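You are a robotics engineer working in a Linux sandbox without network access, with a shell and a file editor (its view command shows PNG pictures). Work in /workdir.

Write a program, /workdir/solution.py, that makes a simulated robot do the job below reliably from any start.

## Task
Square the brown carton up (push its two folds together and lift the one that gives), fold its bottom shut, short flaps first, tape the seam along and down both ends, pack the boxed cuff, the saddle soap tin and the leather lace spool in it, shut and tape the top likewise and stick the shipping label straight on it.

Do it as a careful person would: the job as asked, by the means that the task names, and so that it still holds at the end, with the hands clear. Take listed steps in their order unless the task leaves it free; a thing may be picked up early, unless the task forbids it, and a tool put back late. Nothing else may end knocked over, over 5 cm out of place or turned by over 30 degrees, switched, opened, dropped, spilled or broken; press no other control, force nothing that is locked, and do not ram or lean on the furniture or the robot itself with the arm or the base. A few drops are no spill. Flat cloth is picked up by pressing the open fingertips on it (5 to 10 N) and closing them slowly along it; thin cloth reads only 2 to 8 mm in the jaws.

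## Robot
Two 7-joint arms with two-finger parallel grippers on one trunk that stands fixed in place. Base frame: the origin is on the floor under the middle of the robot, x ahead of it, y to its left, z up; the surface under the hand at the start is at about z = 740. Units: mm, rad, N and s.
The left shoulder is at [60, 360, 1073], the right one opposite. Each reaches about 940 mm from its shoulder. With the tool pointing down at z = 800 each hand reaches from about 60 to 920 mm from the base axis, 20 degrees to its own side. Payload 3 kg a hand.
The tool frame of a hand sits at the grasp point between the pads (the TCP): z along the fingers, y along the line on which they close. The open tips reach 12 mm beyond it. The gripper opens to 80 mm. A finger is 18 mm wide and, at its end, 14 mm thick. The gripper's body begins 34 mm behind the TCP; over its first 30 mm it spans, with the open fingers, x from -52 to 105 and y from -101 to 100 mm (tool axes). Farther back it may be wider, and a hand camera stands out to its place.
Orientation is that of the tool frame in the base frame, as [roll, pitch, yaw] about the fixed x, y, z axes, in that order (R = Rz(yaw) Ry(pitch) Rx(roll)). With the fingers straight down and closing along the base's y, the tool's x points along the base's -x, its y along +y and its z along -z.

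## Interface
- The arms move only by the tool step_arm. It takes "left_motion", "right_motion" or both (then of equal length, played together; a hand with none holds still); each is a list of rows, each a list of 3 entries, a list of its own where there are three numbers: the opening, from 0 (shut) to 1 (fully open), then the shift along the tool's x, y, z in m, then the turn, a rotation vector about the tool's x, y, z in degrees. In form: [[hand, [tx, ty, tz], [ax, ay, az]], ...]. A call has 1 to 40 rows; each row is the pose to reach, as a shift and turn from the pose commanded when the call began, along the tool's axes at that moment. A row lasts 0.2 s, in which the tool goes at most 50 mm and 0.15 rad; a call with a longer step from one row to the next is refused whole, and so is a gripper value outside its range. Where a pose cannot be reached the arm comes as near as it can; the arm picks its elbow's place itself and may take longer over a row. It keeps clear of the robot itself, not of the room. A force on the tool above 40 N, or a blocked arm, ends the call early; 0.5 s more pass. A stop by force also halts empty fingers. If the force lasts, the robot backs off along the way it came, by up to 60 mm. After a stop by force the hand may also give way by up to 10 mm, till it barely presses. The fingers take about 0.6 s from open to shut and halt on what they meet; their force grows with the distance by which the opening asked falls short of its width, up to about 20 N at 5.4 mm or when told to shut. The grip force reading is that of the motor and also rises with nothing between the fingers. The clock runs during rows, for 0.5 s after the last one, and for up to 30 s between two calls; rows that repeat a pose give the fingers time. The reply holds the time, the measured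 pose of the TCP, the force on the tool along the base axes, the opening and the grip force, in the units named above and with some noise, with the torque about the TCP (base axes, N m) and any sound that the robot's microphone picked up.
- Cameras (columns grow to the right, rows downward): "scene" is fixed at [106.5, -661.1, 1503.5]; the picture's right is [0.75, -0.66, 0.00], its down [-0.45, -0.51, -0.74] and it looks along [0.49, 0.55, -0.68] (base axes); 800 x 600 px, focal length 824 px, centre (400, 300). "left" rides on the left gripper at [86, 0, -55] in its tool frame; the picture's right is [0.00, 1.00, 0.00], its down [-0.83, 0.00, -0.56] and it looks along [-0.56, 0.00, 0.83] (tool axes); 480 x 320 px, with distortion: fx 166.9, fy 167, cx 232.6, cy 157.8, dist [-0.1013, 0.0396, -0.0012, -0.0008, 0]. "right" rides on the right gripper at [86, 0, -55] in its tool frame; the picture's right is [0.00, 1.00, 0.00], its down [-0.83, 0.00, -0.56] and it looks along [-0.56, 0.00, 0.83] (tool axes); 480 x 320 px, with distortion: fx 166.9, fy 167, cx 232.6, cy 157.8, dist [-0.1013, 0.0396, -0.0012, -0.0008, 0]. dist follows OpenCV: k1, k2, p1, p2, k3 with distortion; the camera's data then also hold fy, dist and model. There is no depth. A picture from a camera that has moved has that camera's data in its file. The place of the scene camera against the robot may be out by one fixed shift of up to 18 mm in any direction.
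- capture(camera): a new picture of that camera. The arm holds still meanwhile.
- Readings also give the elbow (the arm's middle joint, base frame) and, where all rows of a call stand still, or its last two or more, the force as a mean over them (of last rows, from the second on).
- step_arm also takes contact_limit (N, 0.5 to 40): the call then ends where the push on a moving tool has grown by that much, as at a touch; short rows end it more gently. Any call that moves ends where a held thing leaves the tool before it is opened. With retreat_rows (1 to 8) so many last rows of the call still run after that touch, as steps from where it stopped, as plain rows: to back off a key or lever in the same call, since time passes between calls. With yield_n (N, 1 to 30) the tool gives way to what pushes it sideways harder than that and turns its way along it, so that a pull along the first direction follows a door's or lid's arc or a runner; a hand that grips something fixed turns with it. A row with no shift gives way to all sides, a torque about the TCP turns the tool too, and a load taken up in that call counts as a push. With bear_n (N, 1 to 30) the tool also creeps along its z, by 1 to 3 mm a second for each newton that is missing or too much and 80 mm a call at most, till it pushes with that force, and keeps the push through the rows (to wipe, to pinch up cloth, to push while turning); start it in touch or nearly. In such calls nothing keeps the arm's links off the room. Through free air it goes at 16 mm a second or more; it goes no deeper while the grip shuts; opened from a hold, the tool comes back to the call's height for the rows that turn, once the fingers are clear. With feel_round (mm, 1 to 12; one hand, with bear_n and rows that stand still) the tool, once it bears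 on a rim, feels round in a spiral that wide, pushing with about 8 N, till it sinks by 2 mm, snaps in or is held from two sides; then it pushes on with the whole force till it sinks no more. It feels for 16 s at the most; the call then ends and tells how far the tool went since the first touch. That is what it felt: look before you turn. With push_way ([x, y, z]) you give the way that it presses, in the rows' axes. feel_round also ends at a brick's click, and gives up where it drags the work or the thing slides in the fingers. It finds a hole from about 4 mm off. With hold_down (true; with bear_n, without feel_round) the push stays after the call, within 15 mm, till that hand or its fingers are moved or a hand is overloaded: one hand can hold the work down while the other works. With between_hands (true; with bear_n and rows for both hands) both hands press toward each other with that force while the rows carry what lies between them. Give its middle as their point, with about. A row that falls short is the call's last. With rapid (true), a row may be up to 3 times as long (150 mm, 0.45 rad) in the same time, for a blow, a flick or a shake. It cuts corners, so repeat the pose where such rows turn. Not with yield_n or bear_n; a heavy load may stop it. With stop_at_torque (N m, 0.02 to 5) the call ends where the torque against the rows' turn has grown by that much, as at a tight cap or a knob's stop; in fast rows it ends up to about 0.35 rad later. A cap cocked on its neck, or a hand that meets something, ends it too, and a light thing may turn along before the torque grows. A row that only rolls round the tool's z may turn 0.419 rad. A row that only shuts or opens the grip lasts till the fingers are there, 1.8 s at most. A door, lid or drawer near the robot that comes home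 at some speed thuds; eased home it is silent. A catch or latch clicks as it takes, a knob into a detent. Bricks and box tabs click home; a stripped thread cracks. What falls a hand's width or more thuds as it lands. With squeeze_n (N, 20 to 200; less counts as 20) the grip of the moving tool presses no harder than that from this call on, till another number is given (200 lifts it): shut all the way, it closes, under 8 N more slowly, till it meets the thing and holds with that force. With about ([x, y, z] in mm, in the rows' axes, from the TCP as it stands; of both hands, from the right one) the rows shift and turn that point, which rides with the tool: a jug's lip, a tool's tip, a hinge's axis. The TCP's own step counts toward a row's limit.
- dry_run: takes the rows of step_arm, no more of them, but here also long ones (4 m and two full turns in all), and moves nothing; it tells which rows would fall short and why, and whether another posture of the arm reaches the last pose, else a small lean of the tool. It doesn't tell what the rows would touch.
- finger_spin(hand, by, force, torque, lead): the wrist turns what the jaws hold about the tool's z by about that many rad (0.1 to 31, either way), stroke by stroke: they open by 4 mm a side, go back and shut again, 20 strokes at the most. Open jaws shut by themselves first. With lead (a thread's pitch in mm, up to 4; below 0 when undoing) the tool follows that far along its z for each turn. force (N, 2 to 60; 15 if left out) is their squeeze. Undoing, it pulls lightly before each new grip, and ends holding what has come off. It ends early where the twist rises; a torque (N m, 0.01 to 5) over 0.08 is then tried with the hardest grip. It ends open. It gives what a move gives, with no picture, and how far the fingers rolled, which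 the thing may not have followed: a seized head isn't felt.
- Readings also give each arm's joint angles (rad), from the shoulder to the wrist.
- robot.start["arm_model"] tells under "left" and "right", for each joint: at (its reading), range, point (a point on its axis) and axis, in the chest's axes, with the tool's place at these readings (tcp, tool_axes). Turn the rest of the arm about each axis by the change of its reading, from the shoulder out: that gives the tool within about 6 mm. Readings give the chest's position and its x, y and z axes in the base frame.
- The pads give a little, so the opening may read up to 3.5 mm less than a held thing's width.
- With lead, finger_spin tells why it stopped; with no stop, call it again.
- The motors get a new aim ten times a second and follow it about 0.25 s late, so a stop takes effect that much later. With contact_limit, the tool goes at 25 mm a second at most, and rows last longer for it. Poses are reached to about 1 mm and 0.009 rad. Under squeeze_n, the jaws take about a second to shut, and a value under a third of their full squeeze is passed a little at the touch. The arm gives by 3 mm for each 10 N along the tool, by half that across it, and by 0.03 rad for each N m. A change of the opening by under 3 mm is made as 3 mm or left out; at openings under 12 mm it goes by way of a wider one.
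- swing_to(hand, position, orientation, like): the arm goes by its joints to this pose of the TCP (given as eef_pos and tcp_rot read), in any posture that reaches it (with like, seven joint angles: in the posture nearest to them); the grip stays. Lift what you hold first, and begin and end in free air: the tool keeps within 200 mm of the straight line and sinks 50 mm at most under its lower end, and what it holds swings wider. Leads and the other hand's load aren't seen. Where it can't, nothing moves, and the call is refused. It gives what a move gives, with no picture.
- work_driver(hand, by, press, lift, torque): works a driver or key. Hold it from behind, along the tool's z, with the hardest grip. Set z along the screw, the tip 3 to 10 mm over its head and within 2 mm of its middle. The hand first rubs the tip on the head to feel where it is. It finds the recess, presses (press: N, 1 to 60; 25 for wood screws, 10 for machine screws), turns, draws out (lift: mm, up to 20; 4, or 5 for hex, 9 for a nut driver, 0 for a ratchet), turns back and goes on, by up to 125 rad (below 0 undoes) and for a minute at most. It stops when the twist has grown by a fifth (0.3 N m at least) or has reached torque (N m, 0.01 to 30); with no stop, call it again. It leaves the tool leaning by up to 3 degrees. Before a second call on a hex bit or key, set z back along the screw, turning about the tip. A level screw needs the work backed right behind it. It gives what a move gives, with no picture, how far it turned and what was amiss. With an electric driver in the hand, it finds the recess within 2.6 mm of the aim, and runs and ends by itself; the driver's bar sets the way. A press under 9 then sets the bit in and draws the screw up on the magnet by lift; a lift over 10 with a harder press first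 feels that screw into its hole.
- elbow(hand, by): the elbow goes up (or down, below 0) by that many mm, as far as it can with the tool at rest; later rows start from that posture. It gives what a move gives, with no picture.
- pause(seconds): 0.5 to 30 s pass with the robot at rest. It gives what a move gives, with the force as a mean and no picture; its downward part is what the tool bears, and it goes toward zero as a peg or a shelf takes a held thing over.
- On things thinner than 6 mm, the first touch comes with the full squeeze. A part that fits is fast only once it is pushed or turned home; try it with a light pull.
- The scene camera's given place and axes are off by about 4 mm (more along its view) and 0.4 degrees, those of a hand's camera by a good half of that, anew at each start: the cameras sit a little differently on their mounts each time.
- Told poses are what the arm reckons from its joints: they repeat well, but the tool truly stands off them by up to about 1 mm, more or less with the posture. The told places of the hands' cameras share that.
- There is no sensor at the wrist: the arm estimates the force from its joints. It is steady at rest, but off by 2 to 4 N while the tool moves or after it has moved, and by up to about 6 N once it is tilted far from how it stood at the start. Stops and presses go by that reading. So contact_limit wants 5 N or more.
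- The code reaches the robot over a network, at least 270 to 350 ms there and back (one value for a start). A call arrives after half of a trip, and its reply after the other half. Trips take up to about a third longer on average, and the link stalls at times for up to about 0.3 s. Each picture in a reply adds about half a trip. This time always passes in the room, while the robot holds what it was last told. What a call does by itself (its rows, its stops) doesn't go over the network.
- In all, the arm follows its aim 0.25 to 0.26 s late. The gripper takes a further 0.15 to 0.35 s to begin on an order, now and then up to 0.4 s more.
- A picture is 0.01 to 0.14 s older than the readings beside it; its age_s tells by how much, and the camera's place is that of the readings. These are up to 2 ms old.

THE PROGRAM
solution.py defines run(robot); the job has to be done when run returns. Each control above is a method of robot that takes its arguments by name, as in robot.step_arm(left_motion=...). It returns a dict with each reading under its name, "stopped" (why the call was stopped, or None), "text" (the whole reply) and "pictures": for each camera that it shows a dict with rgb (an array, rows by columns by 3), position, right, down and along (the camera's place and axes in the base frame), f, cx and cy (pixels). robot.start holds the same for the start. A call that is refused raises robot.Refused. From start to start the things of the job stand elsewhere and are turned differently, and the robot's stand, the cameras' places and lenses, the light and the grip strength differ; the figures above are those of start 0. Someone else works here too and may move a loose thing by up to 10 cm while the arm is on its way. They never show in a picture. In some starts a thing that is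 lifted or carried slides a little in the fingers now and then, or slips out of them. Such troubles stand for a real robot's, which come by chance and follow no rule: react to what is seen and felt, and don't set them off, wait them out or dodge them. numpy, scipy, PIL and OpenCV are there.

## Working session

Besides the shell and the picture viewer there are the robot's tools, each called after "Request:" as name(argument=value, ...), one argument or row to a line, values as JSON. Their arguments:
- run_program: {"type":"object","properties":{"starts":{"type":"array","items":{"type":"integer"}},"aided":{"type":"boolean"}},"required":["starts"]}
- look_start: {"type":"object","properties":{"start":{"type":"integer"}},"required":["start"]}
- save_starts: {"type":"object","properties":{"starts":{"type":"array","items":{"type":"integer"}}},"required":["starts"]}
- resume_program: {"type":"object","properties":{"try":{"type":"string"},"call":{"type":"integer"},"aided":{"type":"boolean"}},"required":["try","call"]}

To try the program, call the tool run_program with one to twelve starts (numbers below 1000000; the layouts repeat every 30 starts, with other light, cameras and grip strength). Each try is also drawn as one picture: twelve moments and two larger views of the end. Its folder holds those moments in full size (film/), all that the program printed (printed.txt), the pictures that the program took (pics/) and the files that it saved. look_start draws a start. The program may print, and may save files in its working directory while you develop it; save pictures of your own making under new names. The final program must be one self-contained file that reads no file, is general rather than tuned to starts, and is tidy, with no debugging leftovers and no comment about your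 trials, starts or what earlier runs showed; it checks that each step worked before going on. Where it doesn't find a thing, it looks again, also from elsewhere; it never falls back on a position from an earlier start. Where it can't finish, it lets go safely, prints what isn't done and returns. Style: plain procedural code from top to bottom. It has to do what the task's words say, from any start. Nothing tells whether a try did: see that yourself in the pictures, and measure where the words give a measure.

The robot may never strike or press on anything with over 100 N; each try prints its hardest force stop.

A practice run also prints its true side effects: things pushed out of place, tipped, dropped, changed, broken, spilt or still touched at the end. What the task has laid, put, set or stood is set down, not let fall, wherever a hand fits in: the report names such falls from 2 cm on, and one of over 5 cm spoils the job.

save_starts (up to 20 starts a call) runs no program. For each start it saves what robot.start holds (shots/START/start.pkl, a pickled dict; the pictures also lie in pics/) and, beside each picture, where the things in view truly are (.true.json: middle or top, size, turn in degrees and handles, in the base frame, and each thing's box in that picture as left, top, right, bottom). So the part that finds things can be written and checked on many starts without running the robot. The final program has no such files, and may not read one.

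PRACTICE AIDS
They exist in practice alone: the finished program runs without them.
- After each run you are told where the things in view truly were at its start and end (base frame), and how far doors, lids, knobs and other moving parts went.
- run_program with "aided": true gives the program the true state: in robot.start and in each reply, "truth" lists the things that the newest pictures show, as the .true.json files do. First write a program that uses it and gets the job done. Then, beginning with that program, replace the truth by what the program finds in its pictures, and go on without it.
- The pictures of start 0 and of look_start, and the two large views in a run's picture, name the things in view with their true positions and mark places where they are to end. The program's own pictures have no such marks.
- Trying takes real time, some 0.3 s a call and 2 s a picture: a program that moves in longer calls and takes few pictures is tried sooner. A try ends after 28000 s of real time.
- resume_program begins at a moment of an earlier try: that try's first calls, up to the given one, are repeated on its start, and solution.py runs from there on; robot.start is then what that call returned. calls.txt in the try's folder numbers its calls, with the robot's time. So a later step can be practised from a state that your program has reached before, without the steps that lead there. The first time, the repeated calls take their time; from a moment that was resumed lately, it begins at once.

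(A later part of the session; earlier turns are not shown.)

```bash
cd /workdir; sed -n 1,420p src/3_job.py
```

```text
# ---------------------------------------------------------------- the goods

GOODS_LEAN = 20
DEPTHS = {CUFF: (10, 3), TIN: (10, 3), SPOOL: (17, 3)}  # grasp heights under the top; the spool is best held by its core
HAND_OUTLINE = np.array(
    [(x, y, z) for x in (-9, 9) for y in (-54, -40, 40, 54) for z in (12, -10)]
    + [(x, y, z) for x in (-31, 31) for y in (-104, 104) for z in (-34, -110)]
    + [(-52, 0, -43), (108, 0, -48), (108, 0, -80)]
    + [(60 * cos(a), 60 * sin(a), -200) for a in range(0, 360, 45)], float)


def outside_block(points, centre, along, half, top):
    """How far points lie outside an upright block."""
    offset = points - centre
    over = np.column_stack([np.abs(offset @ along) - half[0], np.abs(offset @ np.cross(Z, along)) - half[1],
                            points[:, 2] - top])
    return np.linalg.norm(np.maximum(over, 0), axis=1) + np.minimum(over.max(axis=1), 0)


def room_for_hand(p, R, name, room):
    """The least distance from the open hand to the things round the named one."""
    points = p + HAND_OUTLINE @ R.T
    foot, back = room["leaflet"]
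    gaps = [((foot - points) @ back + 0.72 * (points[:, 2] - TABLE)).min() * 0.81 + 10,
            room["left"] + 90 - points[:, 1].max()]
    for other, (centre, along) in room["goods"].items():
        if other != name:
            length, width, height = GOODS[other]
            gaps.append(outside_block(points, centre, along, (length / 2, width / 2), TABLE + height).min())
    if room["box"]:
        gaps.append(outside_block(points, *room["box"], (HALF_LONG + 5, HALF_WIDE + 50), TABLE + 180).min())
    else:
        gaps.append(outside_block(points, *room["flat"], (FLAT_LONG / 2, FLAT_WIDE / 2), FLAT_TOP).min() + 8)
    return min(gaps)


def goods_tool(yaw, lean, roll=0):
    """Fingers down and closing across the yaw, leaning about their closing line and rolled about the other."""
    return rot(Z, yaw) @ rot(X, roll) @ rot(Y, lean) @ DOWN


def backed_off(p, R, distance):
    return p - distance * R[:, 2], R


def choose_grasp(name, room, leans):
    """The best grasp that keeps clear of the neighbours and suits the arm: place, orientation and lean."""
    centre, along = room["goods"][name]
    (length, width, height), depths = GOODS[name], DEPTHS[name]
    yaws = [yaw_of(along), yaw_of(-along)] if length > width else range(-90, 91, 15)
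    options = []
    for yaw, lean, roll, depth in itertools.product(yaws, leans, (0, -15, 15), depths):
        p, R = level(centre, TABLE + height - depth), goods_tool(yaw, lean, roll)
        score = min(room_for_hand(p, R, name, room), 14) - abs(yaw) / 45 + (lean - abs(roll)) / 8 + depth / 3
        options.append((score, p, R, lean))
    for _, p, R, lean in sorted(options, key=lambda option: -option[0]):
        if posture("left", [backed_off(p, R, 110), (p + 42 * Z, R), (p, R)])[0] < 0.3:
            return p, R, lean
    raise Unfinished(f"the {name} is out of reach")


def holds(name):
    return -11 < gap("left") - GOODS[name][1] < 4


def pick_up(name, room, leans):
    """Take one of the goods in the left hand and lift it a little. Returns the grasp."""
    for _ in range(6):
        p, R, lean = choose_grasp(name, room, leans)
        if np.linalg.norm(p - place("left")) > 160 or np.trace(facing("left").T @ R) < 2.5:
            hover("left", [backed_off(p, R, 110), (p, R)], 1, TABLE + 230)
        go("left", (*backed_off(p, R, 110), 1), rest=1)
        if not still_there(name, room):
            continue
        p, R, lean = choose_grasp(name, room, leans)
        if np.trace(facing("left").T @ R) < 2.8:
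            continue
        if go("left", backed_off(p, R, 55)) and go("left", p, step=12, contact_limit=10):
            grip("left", 0)
            go("left", p + 42 * Z, step=15, rest=1)
            if holds(name):
                return p, R, lean
            if gap("left") > 10:
                touch("left", p)
            grip("left", 1)
        go("left", backed_off(p, R, 110))
    raise Unfinished(f"the {name} could not be picked up")


def put_down(p, R):
    """Lower what the left hand holds till it stands, let go and back off."""
    go("left", (p + 12 * Z, R))
    touch("left", p - 3 * Z)
    grip("left", 1)
    go("left", backed_off(p, R, 110), rest=1)


def set_aside(name, spot, room):
    """Carry one of the goods, low over the table, to a spot."""
    for _ in range(4):
        p, R, lean = pick_up(name, room, (GOODS_LEAN, 0, -GOODS_LEAN))
        p, R = level(spot, p[2]), goods_tool(0, lean)
        go("left", (p + 42 * Z, R), step=25, turn=0.1)
        if not holds(name):
            find_goods(room)
            continue
        put_down(p, R)
        room["goods"][name] = (level(spot, TABLE), X)
        if still_there(name, room):
            return
    raise Unfinished(f"the {name} could not be set aside")


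def clear_the_bench(room):
    """Stand the goods in a row along the table's left edge, out of the way of the hands."""
    near_to_far = sorted(GOODS, key=lambda name: room["goods"][name][0][0])
    for name in sorted(GOODS, key=lambda name: -room["goods"][name][0][1]):
        set_aside(name, vec(room["front"] + 85 + 120 * near_to_far.index(name), room["left"] - 62, 0), room)


# ---------------------------------------------------------------- squaring the carton

def pressing_poses(centre, yaw):
    """Both hands with their shut tips on the flat carton, on a line through its middle."""
    poses = []
    for hand in HANDS:
        out = rot(Z, yaw) @ SIDE[hand]
        poses.append((level(centre + 98 * out, FLAT_TOP + 14), tool(-Z * cos(12) - out * sin(12), out), 0))
    return poses


def before_leaflet(room, y, distance):
    """The place at this y that lies that far in front of the leaflet's foot, or as near to it as suits the arms."""
    foot, back = room["leaflet"]
    return vec(np.clip(foot[0] - (y - foot[1]) * back[1] / back[0] - distance, 430, 490), y, TABLE)


def slide_flat(room):
    """Slide and turn the flat carton under both hands till it lies clear of everything, its folds left and right."""
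    gun, nose = room["gun"]
    goal = before_leaflet(room, max(room["middle"] + 80, (gun + 195 * nose)[1] + 310, room["label"][0][1] + 390), 200)
    for _ in range(8):
        centre, along = room["flat"] = find_flat(room)
        turn = wrap(-90 - yaw_of(along))
        if apart(centre, goal) < 15 and abs(turn) < 3:
            return
        stroke = np.clip(turn, -60, 60)
        end = goal - np.interp(abs(turn), (15, 55), (0, 50)) * X
        start = pressing_poses(centre, -stroke / 2)
        for hand, pose, last in zip(HANDS, start, pressing_poses(end, stroke / 2)):
            hover(hand, [pose, last], 0, TABLE + 230)
        together([[(p + 12 * Z, R) for p, R, _ in start]])
        sunk = []
        for hand, (p, _, _) in zip(HANDS, start):
            touch(hand, p - 10 * Z)
            sunk.append((place(hand)[2] - 2.5 - p[2]) * Z)
        way = []
        for share in np.linspace(0, 1, 9):
            middle = centre + (end - centre) * vec(min(1, 2.5 * share), share, 0)
            way.append([(p + low, R) for (p, R, _), low in zip(pressing_poses(middle, stroke * (share - 0.5)), sunk)])
        log("sunk", sunk[0][2].round(1), sunk[1][2].round(1))
        if min(low[2] for low in sunk) > -9:
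            together(way, step=12)
            room["flat"] = (end, rot(Z, stroke) @ along)
        move({hand: [place(hand) + 100 * Z] for hand in HANDS})
    raise Unfinished("the flat carton could not be laid straight")


def square_up(room):
    """Stop the left fold with one hand, push the right fold toward it and carry it up and over."""
    centre, along = room["flat"]
    centre = level(centre, TABLE)
    stop, upright = centre - 205 * along + 13.5 * Z, tool(-Z, -along)
    hook = (centre + 173 * along + 30 * Z, tool(-0.16 * along - Z, np.cross(along, Z)))
    hover("left", [(stop, upright)], 0.6, TABLE + 230)
    hover("right", [hook], 0.5, TABLE + 230)
    move({"left": [stop + 60 * Z, stop + 12 * Z], "right": [hook[0] + 60 * Z, hook[0]]})
    go("left", stop, stop + 16 * along, step=5)
    stop = stop + 16 * along
    need(touch("right", hook[0] - 20 * Z, 5), "the right fold was not felt")
    go("right", place("right") + Z)
    need(touch("right", place("right") - 30 * along, 10), "the folds could not be pushed together")
    hinge = place("right") - 150 * along

    def arc(angle):
        squeeze = np.interp(angle, (20, 24, 76, 82), (4, 2, 2, 6))
        return hinge + (150 - squeeze) * (along * cos(angle) + Z * sin(angle))

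    def giving_way(angle):
        lean = np.interp(angle, (36, 66), (0, 22))
        return stop - 10 * sin(lean) * along + 7 * sin(lean) * Z, tool(along * sin(lean) - Z * cos(lean), -along)

    need(together([(giving_way(a), arc(a)) for a in [*range(0, 21, 2), *range(22, 83, 3)]], step=9, rest=2),
         "the carton would not open")
    trace("open")
    go("left", place("left") - 20 * along + 40 * Z, place("left") - 60 * along + 70 * X + 150 * Z,
       (place("left") - 100 * along + 80 * X + 260 * Z, upright))
    go("right", *map(arc, [*range(86, 135, 4), 136]))
    wait(12)
    go("right", *[arc(a) + (2 if a > 92 else 11) * Z for a in range(130, 79, -5)])
    go("right", place("right") + 40 * Z + 40 * along)
    room["box"] = (centre - 75 * along, along)


# ---------------------------------------------------------------- turning the carton

def squeeze_poses(point, across, back, half, tilt=14):
    """Both hands, nearly level, with their tips on opposite walls and their cameras toward `back`."""
    poses = []
    for hand in HANDS:
        inward = -across * np.sign(across @ SIDE[hand])
        poses.append((point - inward * (half + 12 * cos(tilt) + 9 * sin(tilt)),
                      tool(inward * cos(tilt) - back * sin(tilt), back)))
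    return poses


def quarter_turn(start, end, axis, half, corners, offset, first_roll):
    """Squeeze the carton between the hands, lift it and turn it by a right angle about a level axis.

    start and end are the middle of its walls; corners and offset (where it is held) count from there.
    If the hold is lost on the way, the hands stop and leave it.
    """
    back = rot(axis, first_roll) @ Z
    askew = wrap(90 - yaw_of(axis), 180)

    def held(angle, lift, clear=-3.5):
        Q = rot(Z, askew * angle / 90) @ rot(axis, angle)
        middle = start + (end - start) * angle / 90
        middle[2] = TABLE + lift - min(Q[2] @ corner for corner in corners)
        return squeeze_poses(middle + Q @ offset, Q @ axis, Q @ back, half + clear)

    def squeeze():
        return np.linalg.norm(place("left") - place("right")) - np.linalg.norm(aim["left"][0] - aim["right"][0])

    for hand, over, first, last in zip(HANDS, held(0, 110, 60), held(0, 0), held(90, 0)):
        hover(hand, [over, first, last], 0.8)
    together([held(0, 110, 60), held(0, 10, 30), held(0, 0, 10)])
    together([held(0, 0)], step=4, rest=2)
    firm = max(squeeze() - 3.3, 3)
    for angle in range(0, 91, 15):
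        if not together([held(max(0, angle - 7), 14), held(angle, 14)], step=12, turn=0.09, rest=1) or squeeze() < firm:
            trace(f"lost at {angle}")
            together([held(angle, 14, 35)], step=10)
            break
    else:
        together([held(90, -2)], step=4, rest=2)
        together([held(90, 0, 35)], step=10)
    move({hand: [place(hand) + 130 * Z + 25 * SIDE[hand]] for hand in HANDS})


def block_corners(*spans):
    return [sum(parts) for parts in itertools.product(*spans)]


def stand_bottom_up(room):
    """Stand the lying tube on its far flaps."""
    for _ in range(5):
        if find_box(room, LYING, STANDING)[0] is STANDING:
            return
        centre, along = room["box"]
        ahead = np.cross(Z, along)
        corners = block_corners((-126 * ahead, 126 * ahead), (-79 * Z, 79 * Z))
        quarter_turn(centre, room["spot"], -along, HALF_LONG + CARD / 2, corners, 25 * Z, -38)
        room["box"] = (room["spot"], along)
    raise Unfinished("the carton could not be stood on end")


def turn_upright(room):
    """Turn the carton from its open flaps over its far end onto its taped bottom."""
    for before, after in ((BOTTOM_UP, ON_ITS_END), (ON_ITS_END, UPRIGHT)):
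        for _ in range(5):
            if find_box(room, before, after)[0] is after:
                break
            centre, along = room["box"]
            axis, half = np.cross(Z, along), HALF_WIDE + CARD / 2
            if before is BOTTOM_UP:
                corners = block_corners((-109 * along, 109 * along), (-126 * Z, 53 * Z))
                quarter_turn(centre, room["spot"] + 30 * X, axis, half, corners, 0 * Z, -50)
            else:
                corners = block_corners((-126 * along, 53 * along), (-109 * Z, 109 * Z))
                quarter_turn(centre, room["spot"], axis, half, corners, 35 * Z - 15 * along, -76)
        else:
            raise Unfinished("the carton could not be turned upright")


def swivel(room, mid, short, spread, goal_along):
    """Pinch the far or the left long flap, which leans out by `spread`, and turn the carton on its spot."""
    for _ in range(4):
        centre, along = room["box"]
        out, goal_out = (np.cross(Z, v) * np.sign(np.cross(Z, v) @ (X + Y)) for v in (along, goal_along))
        turn = wrap(yaw_of(goal_out) - yaw_of(out))
        if abs(turn) < 6 and apart(centre, room["spot"]) < 20:
            room["box"] = (centre, along * np.sign(along @ goal_along))
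            return
        up = Z * cos(spread) + out * sin(spread)
        reach, R = HALF_WIDE * out + WALL / 2 * Z + 50 * up, tool(-up, np.cross(Z, out))
        lift = 12 * (mid == MID_ON_FLAPS)
        way = [(level(centre + (room["spot"] - centre) * share, mid) + rot(Z, turn * share) @ reach,
                rot(Z, turn * share) @ R) for share in np.linspace(0, 1, 7)]
        hover("left", [backed_off(*way[0], 55), *way[::3]], 0.6)
        go("left", backed_off(*way[0], 55))
        if go("left", way[0][0], step=12, contact_limit=8):
            grip("left", 0)
            if 1 < gap("left") < 7:
                go("left", *[(p + lift * Z, R) for p, R in way], way[-1], step=20, turn=0.1)
                room["box"] = (room["spot"], rot(Z, turn) @ along)
            grip("left", 0.6)
        go("left", backed_off(place("left"), facing("left"), 70))
        find_box(room, open_carton(mid, short, -spread))
    raise Unfinished("the carton could not be turned on the spot")


# ---------------------------------------------------------------- folding the flaps

def finger_on(point, R, normal, side):
    """Where the open hand stands when the tip of its finger on that side touches a plane at the point."""
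    sign = np.sign(R[:, 1] @ side)
    corners = np.array([(x, sign * y, 12) for x in (-9, 9) for y in (40, 54)]) @ R.T
    middle = corners.mean(axis=0)
    return point - middle + normal * ((middle - corners) @ normal).max()


def folding_poses(hinges, across, half, angle, radius, tilt, splay=0, clear=2):
    """Both hands, each with its inner finger on one of two facing flaps that are folded by this angle."""
    poses = []
    for hand in HANDS:
        out = across * np.sign(across @ SIDE[hand])
        toward = np.cross(Z, out) * -np.sign(np.cross(Z, out)[0])
        lean = out * cos(splay) - toward * sin(splay)
        R = tool(-lean * sin(tilt) - Z * cos(tilt), toward * cos(splay) + out * sin(splay))
        normal = out * cos(angle) + Z * sin(angle)
        point = hinges + half * out + radius * (Z * cos(angle) - out * sin(angle)) + clear * normal
        poses.append((finger_on(point, R, normal, -out), R, 1))
    return poses


def reach_behind_flaps(poses):
    for hand, pose in zip(HANDS, poses):
        hover(hand, [pose], 1)
    together([[(p + 50 * Z,) for p, _, _ in poses], poses])


def fold_short_flaps(centre, along, mid):
    """Fold both short flaps in together, and so far past flat that they stay about flat."""
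    def at(angle, clear=2):
        radius = np.interp(angle, (0, 20, 45, 70, 90, 135), (66, 58, 48, 40, 36, 38))
        return folding_poses(level(centre, mid + 47), along, HALF_LONG, angle, radius,
                             np.interp(angle, (90, 130), (18, 8)), 15, clear)

    reach_behind_flaps(at(0, 20))
    together([at(angle) for angle in [*range(0, 157, 10), 157]], step=15)
    wait(25)
    together([at(angle) for angle in (140, 120, 100, 80)], step=15)
    move({hand: [place(hand) + 130 * Z] for hand in HANDS})


def fold_long_flaps(centre, along, mid, spread):
    """Crease both long flaps down together. Let go, they stand about half open."""
    def at(angle, clear=2):
        radius = np.interp(angle, (0, 20, 45, 70), (66, 58, 46, 34))
        clear += np.interp(angle, (-45, -25), (4, 0))
        return folding_poses(level(centre, mid + 51), np.cross(Z, along), HALF_WIDE, angle, radius, 25, 0, clear)

    first = at(-spread, 2)
    reach_behind_flaps([(p + 22 * SIDE[hand], R, 1) for hand, (p, R, _) in zip(HANDS, first)])
    together([first] + [at(angle) for angle in range(-30, 91, 10) if angle > -spread], step=15)
    wait(8)
    together([at(angle) for angle in (70, 50, 30)], step=15)
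    move({hand: [place(hand) + 80 * Z + 30 * SIDE[hand]] for hand in HANDS})


def spread_long_flaps(centre, along):
    """Bend both long flaps outward together, so that a hand fits in between them."""
    def at(angle):
        poses = []
        for hand in HANDS:
            out = np.cross(Z, along) * np.sign(np.cross(Z, along) @ SIDE[hand])
            R = tool(-Z * cos(22) - out * sin(22), out)
            tip = level(centre, MID_ON_BOTTOM + 51) + HALF_WIDE * out + 58 * (Z * cos(angle) + out * sin(angle))
            poses.append((tip - R @ vec(11, 0, 13), R, 0.8))
        return poses

    for hand, (p, R, _) in zip(HANDS, at(-16)):
        hover(hand, [(p + 90 * SIDE[hand], R), (p, R)], 0.8)
    together([[(p + 60 * Z,) for p, _, _ in at(-16)], at(-16)])
    together([at(angle) for angle in range(0, 71, 10)], step=12)
    wait(8)
    together([at(angle) for angle in (55, 40, 25)], step=15)
    move({hand: [place(hand) + 70 * Z, place(hand) + 110 * Z + 70 * SIDE[hand]] for hand in HANDS})


# ---------------------------------------------------------------- taping

RIGHT_BASE = vec(60, -360, 0)


def gun_grasp(gun):
    """The grasp on the lying gun's handle, close behind the roll."""
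    grip_point, nose = gun
    return level(grip_point, TABLE + 29), tool(-Z, -nose)


def on_the_roll(gun, height=0):
    """The right hand with both open fingertips on top of the lying gun's roll."""
    grip_point, nose = gun
    under = np.cross(nose, Z)
    R = tool(-Z * cos(27) - under * sin(27), -under)
    return level(grip_point + 75 * nose - 28 * under, TABLE + 54 + height) - R @ vec(-9, 0, 12), R


def slide_gun(room, goal):
    """Press on the roll and slide the lying gun to the goal."""
    for _ in range(5):
        hover("right", [on_the_roll(room["gun"], 130), on_the_roll(room["gun"]), on_the_roll(goal)], 0.8, TABLE + 190)
        go("right", on_the_roll(room["gun"], 130), rest=1)
        expected, gun = room["gun"], find_gun(room)
        room["gun"] = gun
        if apart(gun[0], goal[0]) < 8 and gun[1] @ goal[1] > cos(5):
            return
        if apart(gun[0], expected[0]) > 30:
```

```bash
cd /workdir; sed -n 420,900p src/3_job.py; cat dev.py
```

```text
        if apart(gun[0], expected[0]) > 30:
            continue
        go("right", on_the_roll(gun, 12))
        go("right", on_the_roll(gun, -3.5), step=3, rest=1)
        go("right", on_the_roll(goal, -3.5), step=12, turn=0.05, rest=1)
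        go("right", on_the_roll(goal, 130))
        room["gun"] = goal
    raise Unfinished("the tape gun could not be slid along the table")


def handy_place(room):
    """The nearest place for the gun where the hand can take it upright, clear of the feeder and the carton."""
    (home, home_nose), (label, along) = room["gun home"], room["label"]
    outline = vec(-114, 11), vec(-114, -11), vec(-50, 11), vec(10, 22), vec(75, 25), vec(130, 30), vec(193, 43)
    fingers = [vec(u, w) for u in (-31, 31) for w in (52, 80, 104)] + [vec(-108, 15)]

    def spread(points, grip_point, nose):
        return level(grip_point, TABLE) + np.array(points) @ [nose, np.cross(nose, Z)]

    p, R, _ = tab_pose(*label_approach(room["label"]), 0, 38)
    peeling = p - 10 * along - 4 * Z + np.array([(x, y, -34) for x in (-31, 0, 31) for y in range(-104, 105, 16)]) @ R.T

    def cost(gun):
        way = np.vstack([spread(outline, home + (gun[0] - home) * share, unit(home_nose + (gun[1] - home_nose) * share))
                         for share in (0.25, 0.5, 0.75, 1)])
        margins = (outside_block(spread(fingers, *gun), label + 14 * along, along, (72, 59), LABEL_TOP).min() - 14,
                   outside_block(way, label + 26 * along, along, (64, 59), LABEL_TOP).min() - 12,
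                   outside_block(way, *room["box"], (HALF_LONG, HALF_WIDE), FREE).min() - 30,
                   outside_block(peeling, gun[0] - 50 * gun[1], gun[1], (64, 11), TABLE + 47).min() - 6,
                   outside_block(peeling, on_the_roll(gun)[0], gun[1], (53, 53), TABLE + 58).min() - 6,
                   apart(gun[0], RIGHT_BASE) - 370)
        return apart(gun[0], home) + abs(yaw_of(gun[1]) - yaw_of(home_nose)) - 30 * np.minimum(margins, 0).sum()

    return min(((home + vec(x, y, 0), rot(Z, turn) @ home_nose)
                for x in range(-40, 101, 10) for y in range(0, 221, 10) for turn in (0, -12, 12)), key=cost)


def take_gun(room):
    handy = handy_place(room)
    log("handy", handy[0].round(), yaw_of(handy[1]), "from", room["gun home"][0].round())
    for _ in range(5):
        slide_gun(room, handy)
        p, R = gun_grasp(room["gun"])
        hover("right", [(p + 130 * Z, R), (p, R), (p + 270 * Z, DOWN)], 0.65, TABLE + 190)
        go("right", p + 130 * Z, rest=1)
        room["gun"] = find_gun(room)
        p, R = gun_grasp(room["gun"])
        if apart(p, handy[0]) > 12:
            continue
        if go("right", (p + 55 * Z, R)) and go("right", p, step=12, contact_limit=10):
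            grip("right", 0)
            if abs(gap("right") - 22) < 3:
                go("right", p + 30 * Z, step=10)
                return
            grip("right", 0.65)
        go("right", p + 130 * Z)
    raise Unfinished("the tape gun could not be picked up")


def put_gun_back(room):
    p, R = gun_grasp(room["gun"])
    go("right", (p + 300 * Z, DOWN), (p + 200 * Z, R), p + 12 * Z, step=25, turn=0.1)
    touch("right", p - 3 * Z, 5)
    grip("right", 0.65)
    go("right", p + 150 * Z)


def gun_pose(roller, run, pitch):
    """The hand's pose with the gun's roller at a point. At pitch 90 its nose points down, at less it trails."""
    nose, under = -run * cos(pitch) - Z * sin(pitch), run * sin(pitch) - Z * cos(pitch)
    return roller - 180 * nose - 31 * under, tool(np.cross(nose, under), -nose)


def tape_seam(room, mid):
    """Hold the long flaps shut and run one strip up the far end, along the seam and down the near end."""
    centre, along = room["box"]
    run, top = -along, level(centre, mid + 53)
    far, near = top - (HALF_LONG + CARD / 2) * run, top + (HALF_LONG + CARD / 2) * run

    def roller(edge, points):
        return [gun_pose(edge + ahead * run + up * Z, run, pitch) for ahead, up, pitch in points]

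    up_far_end = roller(far, [(-4, -40, 100), (-3, -14, 100), (-14, -6, 100), (-14, 8, 102), (-3, 14, 104),
                              (10, 8, 108), (65, 8, 110)])
    along_seam = roller(far, [(85, 8, 85), (110, 8, 60), (160, 8, 45)])
    down_near_end = roller(near, [(-5, 8, 40), (10, 9, 38), (21, 3, 36), (21, -12, 34), (14, -20, 34), (1, -22, 34),
                                  (1, -38, 34)])
    cut = roller(near, [(4, -38, 42), (4, -38, 53), (40, -38, 53)])

    take_gun(room)
    ready = roller(far, [(-20, 50, 100)])[0]
    go("right", place("right") + 120 * Z, (place("right") + 270 * Z, DOWN), (ready[0] - 170 * Y, ready[1]),
       step=25, turn=0.1)
    swing("right", ready[0] - 170 * Y, ready[1], [up_far_end[0], along_seam[1], down_near_end[-1]])
    cap("right", "gun held")

    press = top + 45 * run
    hover("left", [(press, tool(-Z, run))], 0.8)
    go("left", press + 58 * Z)
    go("left", (press + 36 * Z, None, 0.7), (press + 21 * Z, None, 0.5), (press + 14 * Z, None, 0.4), step=6, rest=3)
    go("left", press + 6 * Z, step=3, rest=2)
    trace("held")

    go("right", ready, *roller(far, [(-20, -40, 100)]), step=20)
    go("right", up_far_end[0], step=5, rest=2)
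    trace("far wall")
    go("right", *up_far_end[1:2], step=6, turn=0.05, rest=1)
    trace("up")
    go("right", *up_far_end[2:], step=6, turn=0.05, rest=1)
    trace("on top")

    left = np.cross(run, Z)
    steady = (top - 30 * run + 62 * left + 7 * Z, tool(-left - 1.2 * Z, left))
    go("left", press + 25 * Z, press + 40 * left + 50 * Z, (steady[0] + 120 * left + 90 * Z, steady[1], 0.8))
    go("right", *along_seam, step=8, turn=0.05, rest=1)
    trace("seam")
    go("left", steady[0] + 30 * Z)
    go("left", steady[0], step=6, rest=2)
    go("right", *down_near_end, step=6, turn=0.05, rest=1)
    trace("near wall")
    go("right", *cut, step=6, turn=0.05, rest=1)
    trace("cut")
    go("left", steady[0] + 70 * Z + 30 * left, steady[0] + 150 * Z + 150 * left)
    go("right", *roller(near, [(45, 50, 65)]), step=20)
    go("right", place("right") - 120 * Y, step=20)
    put_gun_back(room)


def shut_and_tape(room, mid, spread):
    """Fold the four flaps that stand up, the short ones first, and tape them."""
    def state_is(wanted, otherwise):
        shapes = [open_carton(mid, *angles) for angles in (wanted, otherwise)]
        return find_box(room, *shapes)[0] is shapes[0]

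    swivel(room, mid, 0, spread, Y)
    need(any(fold_short_flaps(*room["box"], mid) or state_is((92, -spread), (0, -spread)) for _ in range(2)),
         "the short flaps would not stay in")
    swivel(room, mid, 92, spread, X)
    need(any(fold_long_flaps(*room["box"], mid, spread) or state_is((92, 46), (92, -spread)) for _ in range(2)),
         "the long flaps would not fold")
    heard.clear()
    tape_seam(room, mid)
    log("sounds", " ".join(heard).count("rip"), " ".join(heard).count("snap"))
    state_is((90, 90), (92, 46))


# ---------------------------------------------------------------- packing

PACKING_LEAN = 28


def set_down_inside(name, spot, camera_side, room):
    """Carry one of the goods into the carton and stand it on a spot. The hand only fits in lengthwise."""
    from_p, from_R, lean = pick_up(name, room, (PACKING_LEAN,))
    p, R = spot + (from_p[2] - TABLE) * Z, goods_tool(yaw_of(-camera_side), lean)
    over = level(p, TABLE + 235)
    beside = level(over + 260 * Y, place("left")[2])
    if not (go("left", beside, level(beside, over[2]), (over, R), step=25, turn=0.1) and holds(name)):
        return
    go("left", p + 6 * Z, step=8, contact_limit=10)
    trace("in")
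    arrived = place("left")[2] < p[2] + 16
    if arrived:
        touch("left", p - 3 * Z)
        trace(f"down {place('left')[2] - p[2]:.1f}")
        grip("left", 0.95)
    go("left", level(place("left"), over[2]), step=20)
    if not arrived and holds(name):
        go("left", (level(beside, over[2]), from_R), beside, from_p + 42 * Z, step=25, turn=0.1)
        put_down(from_p, from_R)


def pack(room):
    """Lay the cuff on the carton's floor, then stand the tin and the spool on it."""
    floor, seen_inside = TABLE + CARD + 0.5, []
    park("right")
    need(find_box(room, SPREAD_OPEN, UPRIGHT)[0] is SPREAD_OPEN, "the long flaps would not stay spread")
    for name, offset, side, height in ((CUFF, -12, -1, floor), (TIN, -39, -1, floor + 36), (SPOOL, 17, 1, floor + 36)):
        for _ in range(4):
            centre, along = room["box"]
            across = np.cross(Z, along)
            set_down_inside(name, level(centre + offset * across, height), side * across, room)
            shape, yaws = shape_of(name, height)
            sighting = locate(find_box(room, SPREAD_OPEN)[1], shape, centre, 75, yaws, on_bench(room, seen_inside))
            log("inside", name, sighting.centre.round(), round(sighting.match, 2))
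            if sighting.match > SURE:
                break
            find_goods(room)
        else:
            raise Unfinished(f"the {name} could not be packed")
        del room["goods"][name]
        if name != CUFF:
            seen_inside.append((sighting.centre, 35))


# ---------------------------------------------------------------- the label

def tab_pose(fold, along, roll, bend=62, jaws=0, pitch=62):
    """The right hand with the edge of the label's end tab, bent up from the fold, in the middle of its rear pad."""
    slope, normal = along * cos(pitch) - Z * sin(pitch), along * sin(pitch) + Z * cos(pitch)
    edge = fold + TAB * (Z * sin(bend) - along * cos(bend))
    return edge + jaws / 2 * normal, tool(slope, np.cross(along, Z)) @ rot(Y, roll), jaws / 80


def label_approach(label):
    """The fold of the label on the feeder, its direction, and the roll of the hand that suits the arm there."""
    middle, along = label
    fold = level(middle - (LABEL_LONG / 2 - TAB - 1) * along, LABEL_TOP)

    def strain(roll):
        p, R, _ = tab_pose(fold, along, roll)
        cost, q = posture("right", [(p - 25 * Z, R), (p - 30 * along + 130 * Z, R)])
        return cost + max(0, 0.45 - abs(q[5])) + abs(roll) / 400

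    return fold, along, min((-35, -25, -15, 0, 15, 25, 35), key=strain)


def peel_label(room):
    """Lift the overhanging end of the label with one finger, pinch it and peel the label off the feeder."""
    room["label"] = find_label(room, room["label"][0], 190, 30)
    fold, along, roll = label_approach(room["label"])
    lifting = [tab_pose(fold + bend / 13 * Z, along, roll, bend, 38) for bend in (0, 13, 26, 39)]
    p, R, opening = lifting[0]
    under = p - 4 * Z
    hover("right", [(under - 10 * along, R), lifting[-1]], opening, TABLE + 230)
    go("right", under - 10 * along + 30 * Z, step=20)
    go("right", under - 10 * along, step=8)
    go("right", under, *lifting, step=2.5, rest=2)
    grip("right", 0)
    trace(f"label pinched roll {roll} gap {gap('right')} q={vec(*now['right_joint angles']).round(2)}")
    p = place("right")
    go("right", p + 8 * Z, p - 8 * along + 28 * Z, p - 25 * along + 70 * Z, p - 30 * along + 130 * Z, step=5)
    trace(f"peeled gap {gap('right')}")
    return roll


def stick_label(room):
    """Lay the label along the right half of the carton's top, far end first, and press it down."""
    centre, along = room["box"]
    park("left")
    roll = peel_label(room)
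    middle = level(centre - 34 * np.cross(Z, along), MID_ON_BOTTOM + 52)
    fold = middle - (LABEL_LONG / 2 - TAB) * along

    def laying(angle, lift=0):
        swung = (LABEL_LONG - TAB) * (Z * sin(angle) + along * (1 - cos(angle)))
        return tab_pose(fold + swung + lift * Z, along, roll)

    hover("right", [laying(68, 60), laying(68), laying(0)], height=FREE - 40)
    go("right", laying(68, 20), step=15, rest=3)
    go("right", *[laying(angle, -2) for angle in range(63, -1, -9)], step=5, rest=4)
    trace("laid")
    # The front finger comes down on the label and holds it while the rear one pulls off the glue.
    p, R, _ = tab_pose(fold, along, roll, 24 + abs(roll) / 7, 56, 96)
    go("right", tab_pose(fold, along, roll, 60, 16, 68), tab_pose(fold, along, roll, 52, 30, 78),
       tab_pose(fold, along, roll, 40, 50, 88), (p, R, 0.7), step=2.5, turn=0.04, rest=3)
    trace("held")
    go("right", (p - 12 * along + 1.2 * Z, R, 1), step=4, rest=4)
    trace("free")
    go("right", place("right") + 110 * Z, step=15)
    hover("right", [(middle + 60 * Z, tool(-Z, -along))], 0.4, TABLE + 190)
    for offset in (43, 14, -14, -43):
        go("right", middle + offset * along + 20 * Z)
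        go("right", middle + offset * along + 8 * Z, step=4, rest=3)
        trace("press")
        go("right", middle + offset * along + 20 * Z)
    rise("right")
    top = MID_ON_BOTTOM + 52
    sighting = locate(find_box(room, SHUT)[1], Shape("white", top, [slab(LABEL_LONG, LABEL_WIDE, top, top)]),
                      middle, 40, about(along, 20))
    log("label on box", (sighting.centre - middle)[:2].round(), round(yaw_of(sighting.along) - yaw_of(room["box"][1]), 1), round(sighting.match, 2))
    need(sighting.match > SURE, "the label is not on the carton")


# ---------------------------------------------------------------- the job

def let_go():
    """Set down whatever a hand still holds and lift both hands clear."""
    for hand in HANDS:
        stay(hand)
        if aim[hand][2] == 0 and gap(hand) > 10:
            touch(hand, level(place(hand), TABLE + 15))
        grip(hand, 1)
        rise(hand)


def run(the_robot):
    begin(the_robot)
    to_do = ["square the carton up", "shut and tape its bottom", "pack it", "shut and tape its top", "label it"]
    try:
        room = survey()
        room["spot"] = before_leaflet(room, max(room["middle"] + 70, 70, room["label"][0][1] + 420), 200)
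        clear_the_bench(room)
        slide_flat(room)
        calibrate("left", FLAT, *room["flat"], 440)
        slide_flat(room)
        square_up(room)
        stand_bottom_up(room)
        to_do.pop(0)

        shut_and_tape(room, MID_ON_FLAPS, 0)
        slide_gun(room, room["gun home"])
        to_do.pop(0)

        turn_upright(room)
        spread_long_flaps(*room["box"])
        pack(room)
        to_do.pop(0)

        shut_and_tape(room, MID_ON_BOTTOM, SPREAD)
        to_do.pop(0)

        stick_label(room)
        to_do[0] = "put the tape gun back"
        slide_gun(room, room["gun home"])
        for hand in HANDS:
            park(hand)
        print("The carton is packed, taped and labelled.")
    except (Unfinished, robot.Refused) as trouble:
        let_go()
        print(f"Stopped because {trouble}. Not done: {'; '.join(to_do)}.")
import sys,pickle,json,numpy as np,glob,types
P=types.ModuleType('P')
src=''.join(open(f).read() for f in sorted(glob.glob('/workdir/src/*.py')))
open('prog.py','w').write(src)
exec(compile(src,'prog.py','exec'),P.__dict__)
globals().update({k:v for k,v in P.__dict__.items() if not k.startswith('__') and k!='run'})
T={}; TT={}; ROOM={}
def log(*a,**k): print(f"[{now.get('t',0):.0f}]",*a,file=open("log.txt","a"))
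P.log=log
def truth(): return {t['name']:t for t in now.get('truth') or []}
def parts():
    return ' '.join(''.join(w[0] for w in n.split()[2:])+f"={t['now']:.0f}" for n,t in sorted(truth().items()) if 'now' in t)
def trace(tag='',hands=HANDS):
    s=f"{tag}:"
    for h in hands: s+=f" {h[0].upper()} e={(place(h)-aim[h][0]).round().astype(int).tolist()} F={force(h).round().astype(int).tolist()} g={gap(h)}"
    s+=' '+' '.join(x.split('heard')[1].strip(': ')[:30] for x in NEW); NEW.clear()
    log(s)
NEW=[]; P.trace=trace
def where(n=3):
    f=sys._getframe(1); st=[]
    while f and len(st)<n:
        if f.f_code.co_filename=='prog.py' and f.f_code.co_name not in('move','go','together','<genexpr>','views','snap','look','find','hover','swing'): st.append(f'{f.f_code.co_name}:{f.f_lineno}')
        f=f.f_back
    return st
_take=P.take_in; LAST=[None]
def take_in(r):
    _take(r); NEW.extend(l for l in r['text'].splitlines() if 'heard' in l)
    if r.get('pictures'): T.update(truth())
    bad=[l for l in r['text'].split('\n') if 'out of reach' in l]
    if (r['stopped'] and 'as much as was asked' not in r['stopped']) or bad:
        m=f"!! {where(2)} {str(r['stopped'])[:90]} {[b[-90:] for b in bad]}"; log(m); print(f"[{r['t']:.0f}]",m)
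    for h in HANDS:
        q=now[h+'_joint angles']; e=now[h+'_elbow']; wall=730-SIDE[h][1]*(e[1]-ROOM.get('middle',0))
        if (q[3]>2.84 or wall<150) and LAST[0]!=(h,where(1)): LAST[0]=(h,where(1)); log('cramped',h,where(2),np.round(q,1),f'wall {wall:.0f}')
    return r
P.take_in=take_in
NP=[0]
def keep(pic,c,name):
    name=f'v{NP[0]:02d}_{name}'.replace(' ','_'); NP[0]+=1
    cv2.imwrite(name+'.png',np.asarray(pic['rgb'])[:,:,::-1])
    d={k:(np.asarray(v).tolist()) for k,v in pic.items() if k not in('rgb','colours')}; d['truth']=now.get('truth'); d['tcp']=[place(c).tolist(),facing(c).tolist()] if c!='scene' else None
    json.dump(d,open(name+'.json','w')); return pic
def cap(c,name): return keep(take_in(P.robot.capture(camera=c))['pictures'][c],c,name)
P.cap=cap
_snap=P.snap
P.snap=lambda h: keep(_snap(h),h,where(1)[0].split(':')[0] if where(1) else 'x')
def true_pose(kind,along):
    t=truth()
    if kind in GOODS and kind in t: return vec(*t[kind]['centre']),t[kind]['yaw'] if kind==CUFF else None
    if kind=='flat' and 'brown carton inside' in t:
        t=t['brown carton inside']; u=heading(t['yaw']); return level(t['top'],TABLE)+75*u+44.5*np.cross(Z,u),t['yaw']
    if kind=='gun' and 'red tape gun' in t and 'handles' in t['red tape gun']: t=t['red tape gun']; return level(t['handles'][0],TABLE)+54*heading(t['yaw']),t['yaw']
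    if kind=='label' and 'shipping label' in t: t=t['shipping label']; return vec(*t['centre']),t['yaw']+90
    if kind=='box':
        W={k:vec(*t[f'brown carton {k} wall']['centre']) for k in('left','right','back') if f'brown carton {k} wall' in t}
        if 'brown carton' in t: W['front']=vec(*t['brown carton']['centre'])
        for a,b in(('left','right'),('front','back')):
            if a in W and b in W:
                d=W[a]-W[b]; return (W[a]+W[b])/2,(yaw_of(d*np.sign(d@along)) if a=='left' and abs(d[2])<50 else None)
def report(kind,pose,extra=''):
    t=true_pose(kind,pose[1]); s=f"see {kind} {pose[0][:2].round()} {yaw_of(pose[1]):.1f}"
    if t: s+=f" err {(pose[0]-t[0])[:2].round(1)}"+(f" {wrap(yaw_of(pose[1])-t[1],180 if kind==CUFF else 360):.1f}" if t[1] is not None else '')+(' ##' if apart(pose[0],t[0])>7 else '')
    log(s,extra)
def wrapf(name,after):
    f=getattr(P,name)
    def g(*a,**k):
        r=f(*a,**k); after(r,*a); return r
    setattr(P,name,g); globals()[name]=g
wrapf('find_flat',lambda r,room:report('flat',r)); wrapf('find_gun',lambda r,room:report('gun',r)); wrapf('find_label',lambda r,*a:report('label',r))
wrapf('still_there',lambda r,n,room:report(n,room['goods'][n],'' if r else 'NOT THERE'))
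wrapf('find_box',lambda r,room,*a:(report('box',room['box'],parts()),save(room)))
wrapf('find_leaflet',lambda r,room:(ROOM.update(room),log('table',round(room['front']),round(room['left']),'leaflet',r[0].round(),yaw_of(r[1]).round(),[T[k].get(j) for k in T if 'leaflet' in k for j in('centre','yaw')])))
wrapf('survey',lambda r:save(r))
def save(room): pickle.dump((room,dict(camera_error)),open(f"room{now['t']:04.0f}.pkl",'wb'))
def load(run,t):
    fs=[f for f in sorted(glob.glob(f'/workdir/runs/{run}/room*.pkl')) if int(f[-8:-4])<=t+1]
    room,e=pickle.load(open(fs[-1],'rb')); camera_error.update(e); ROOM.update(room); return room
def start(robot,gl=None,gr=None):
    P.begin(robot); T.update(truth())
    if 'arm_model' not in now: now['arm_model']=pickle.load(open('/workdir/shots/0/start.pkl','rb'))['arm_model']
    for h,g in zip(HANDS,(gl,gr)):
        if g is not None: aim[h]=(*aim[h][:2],g)
```

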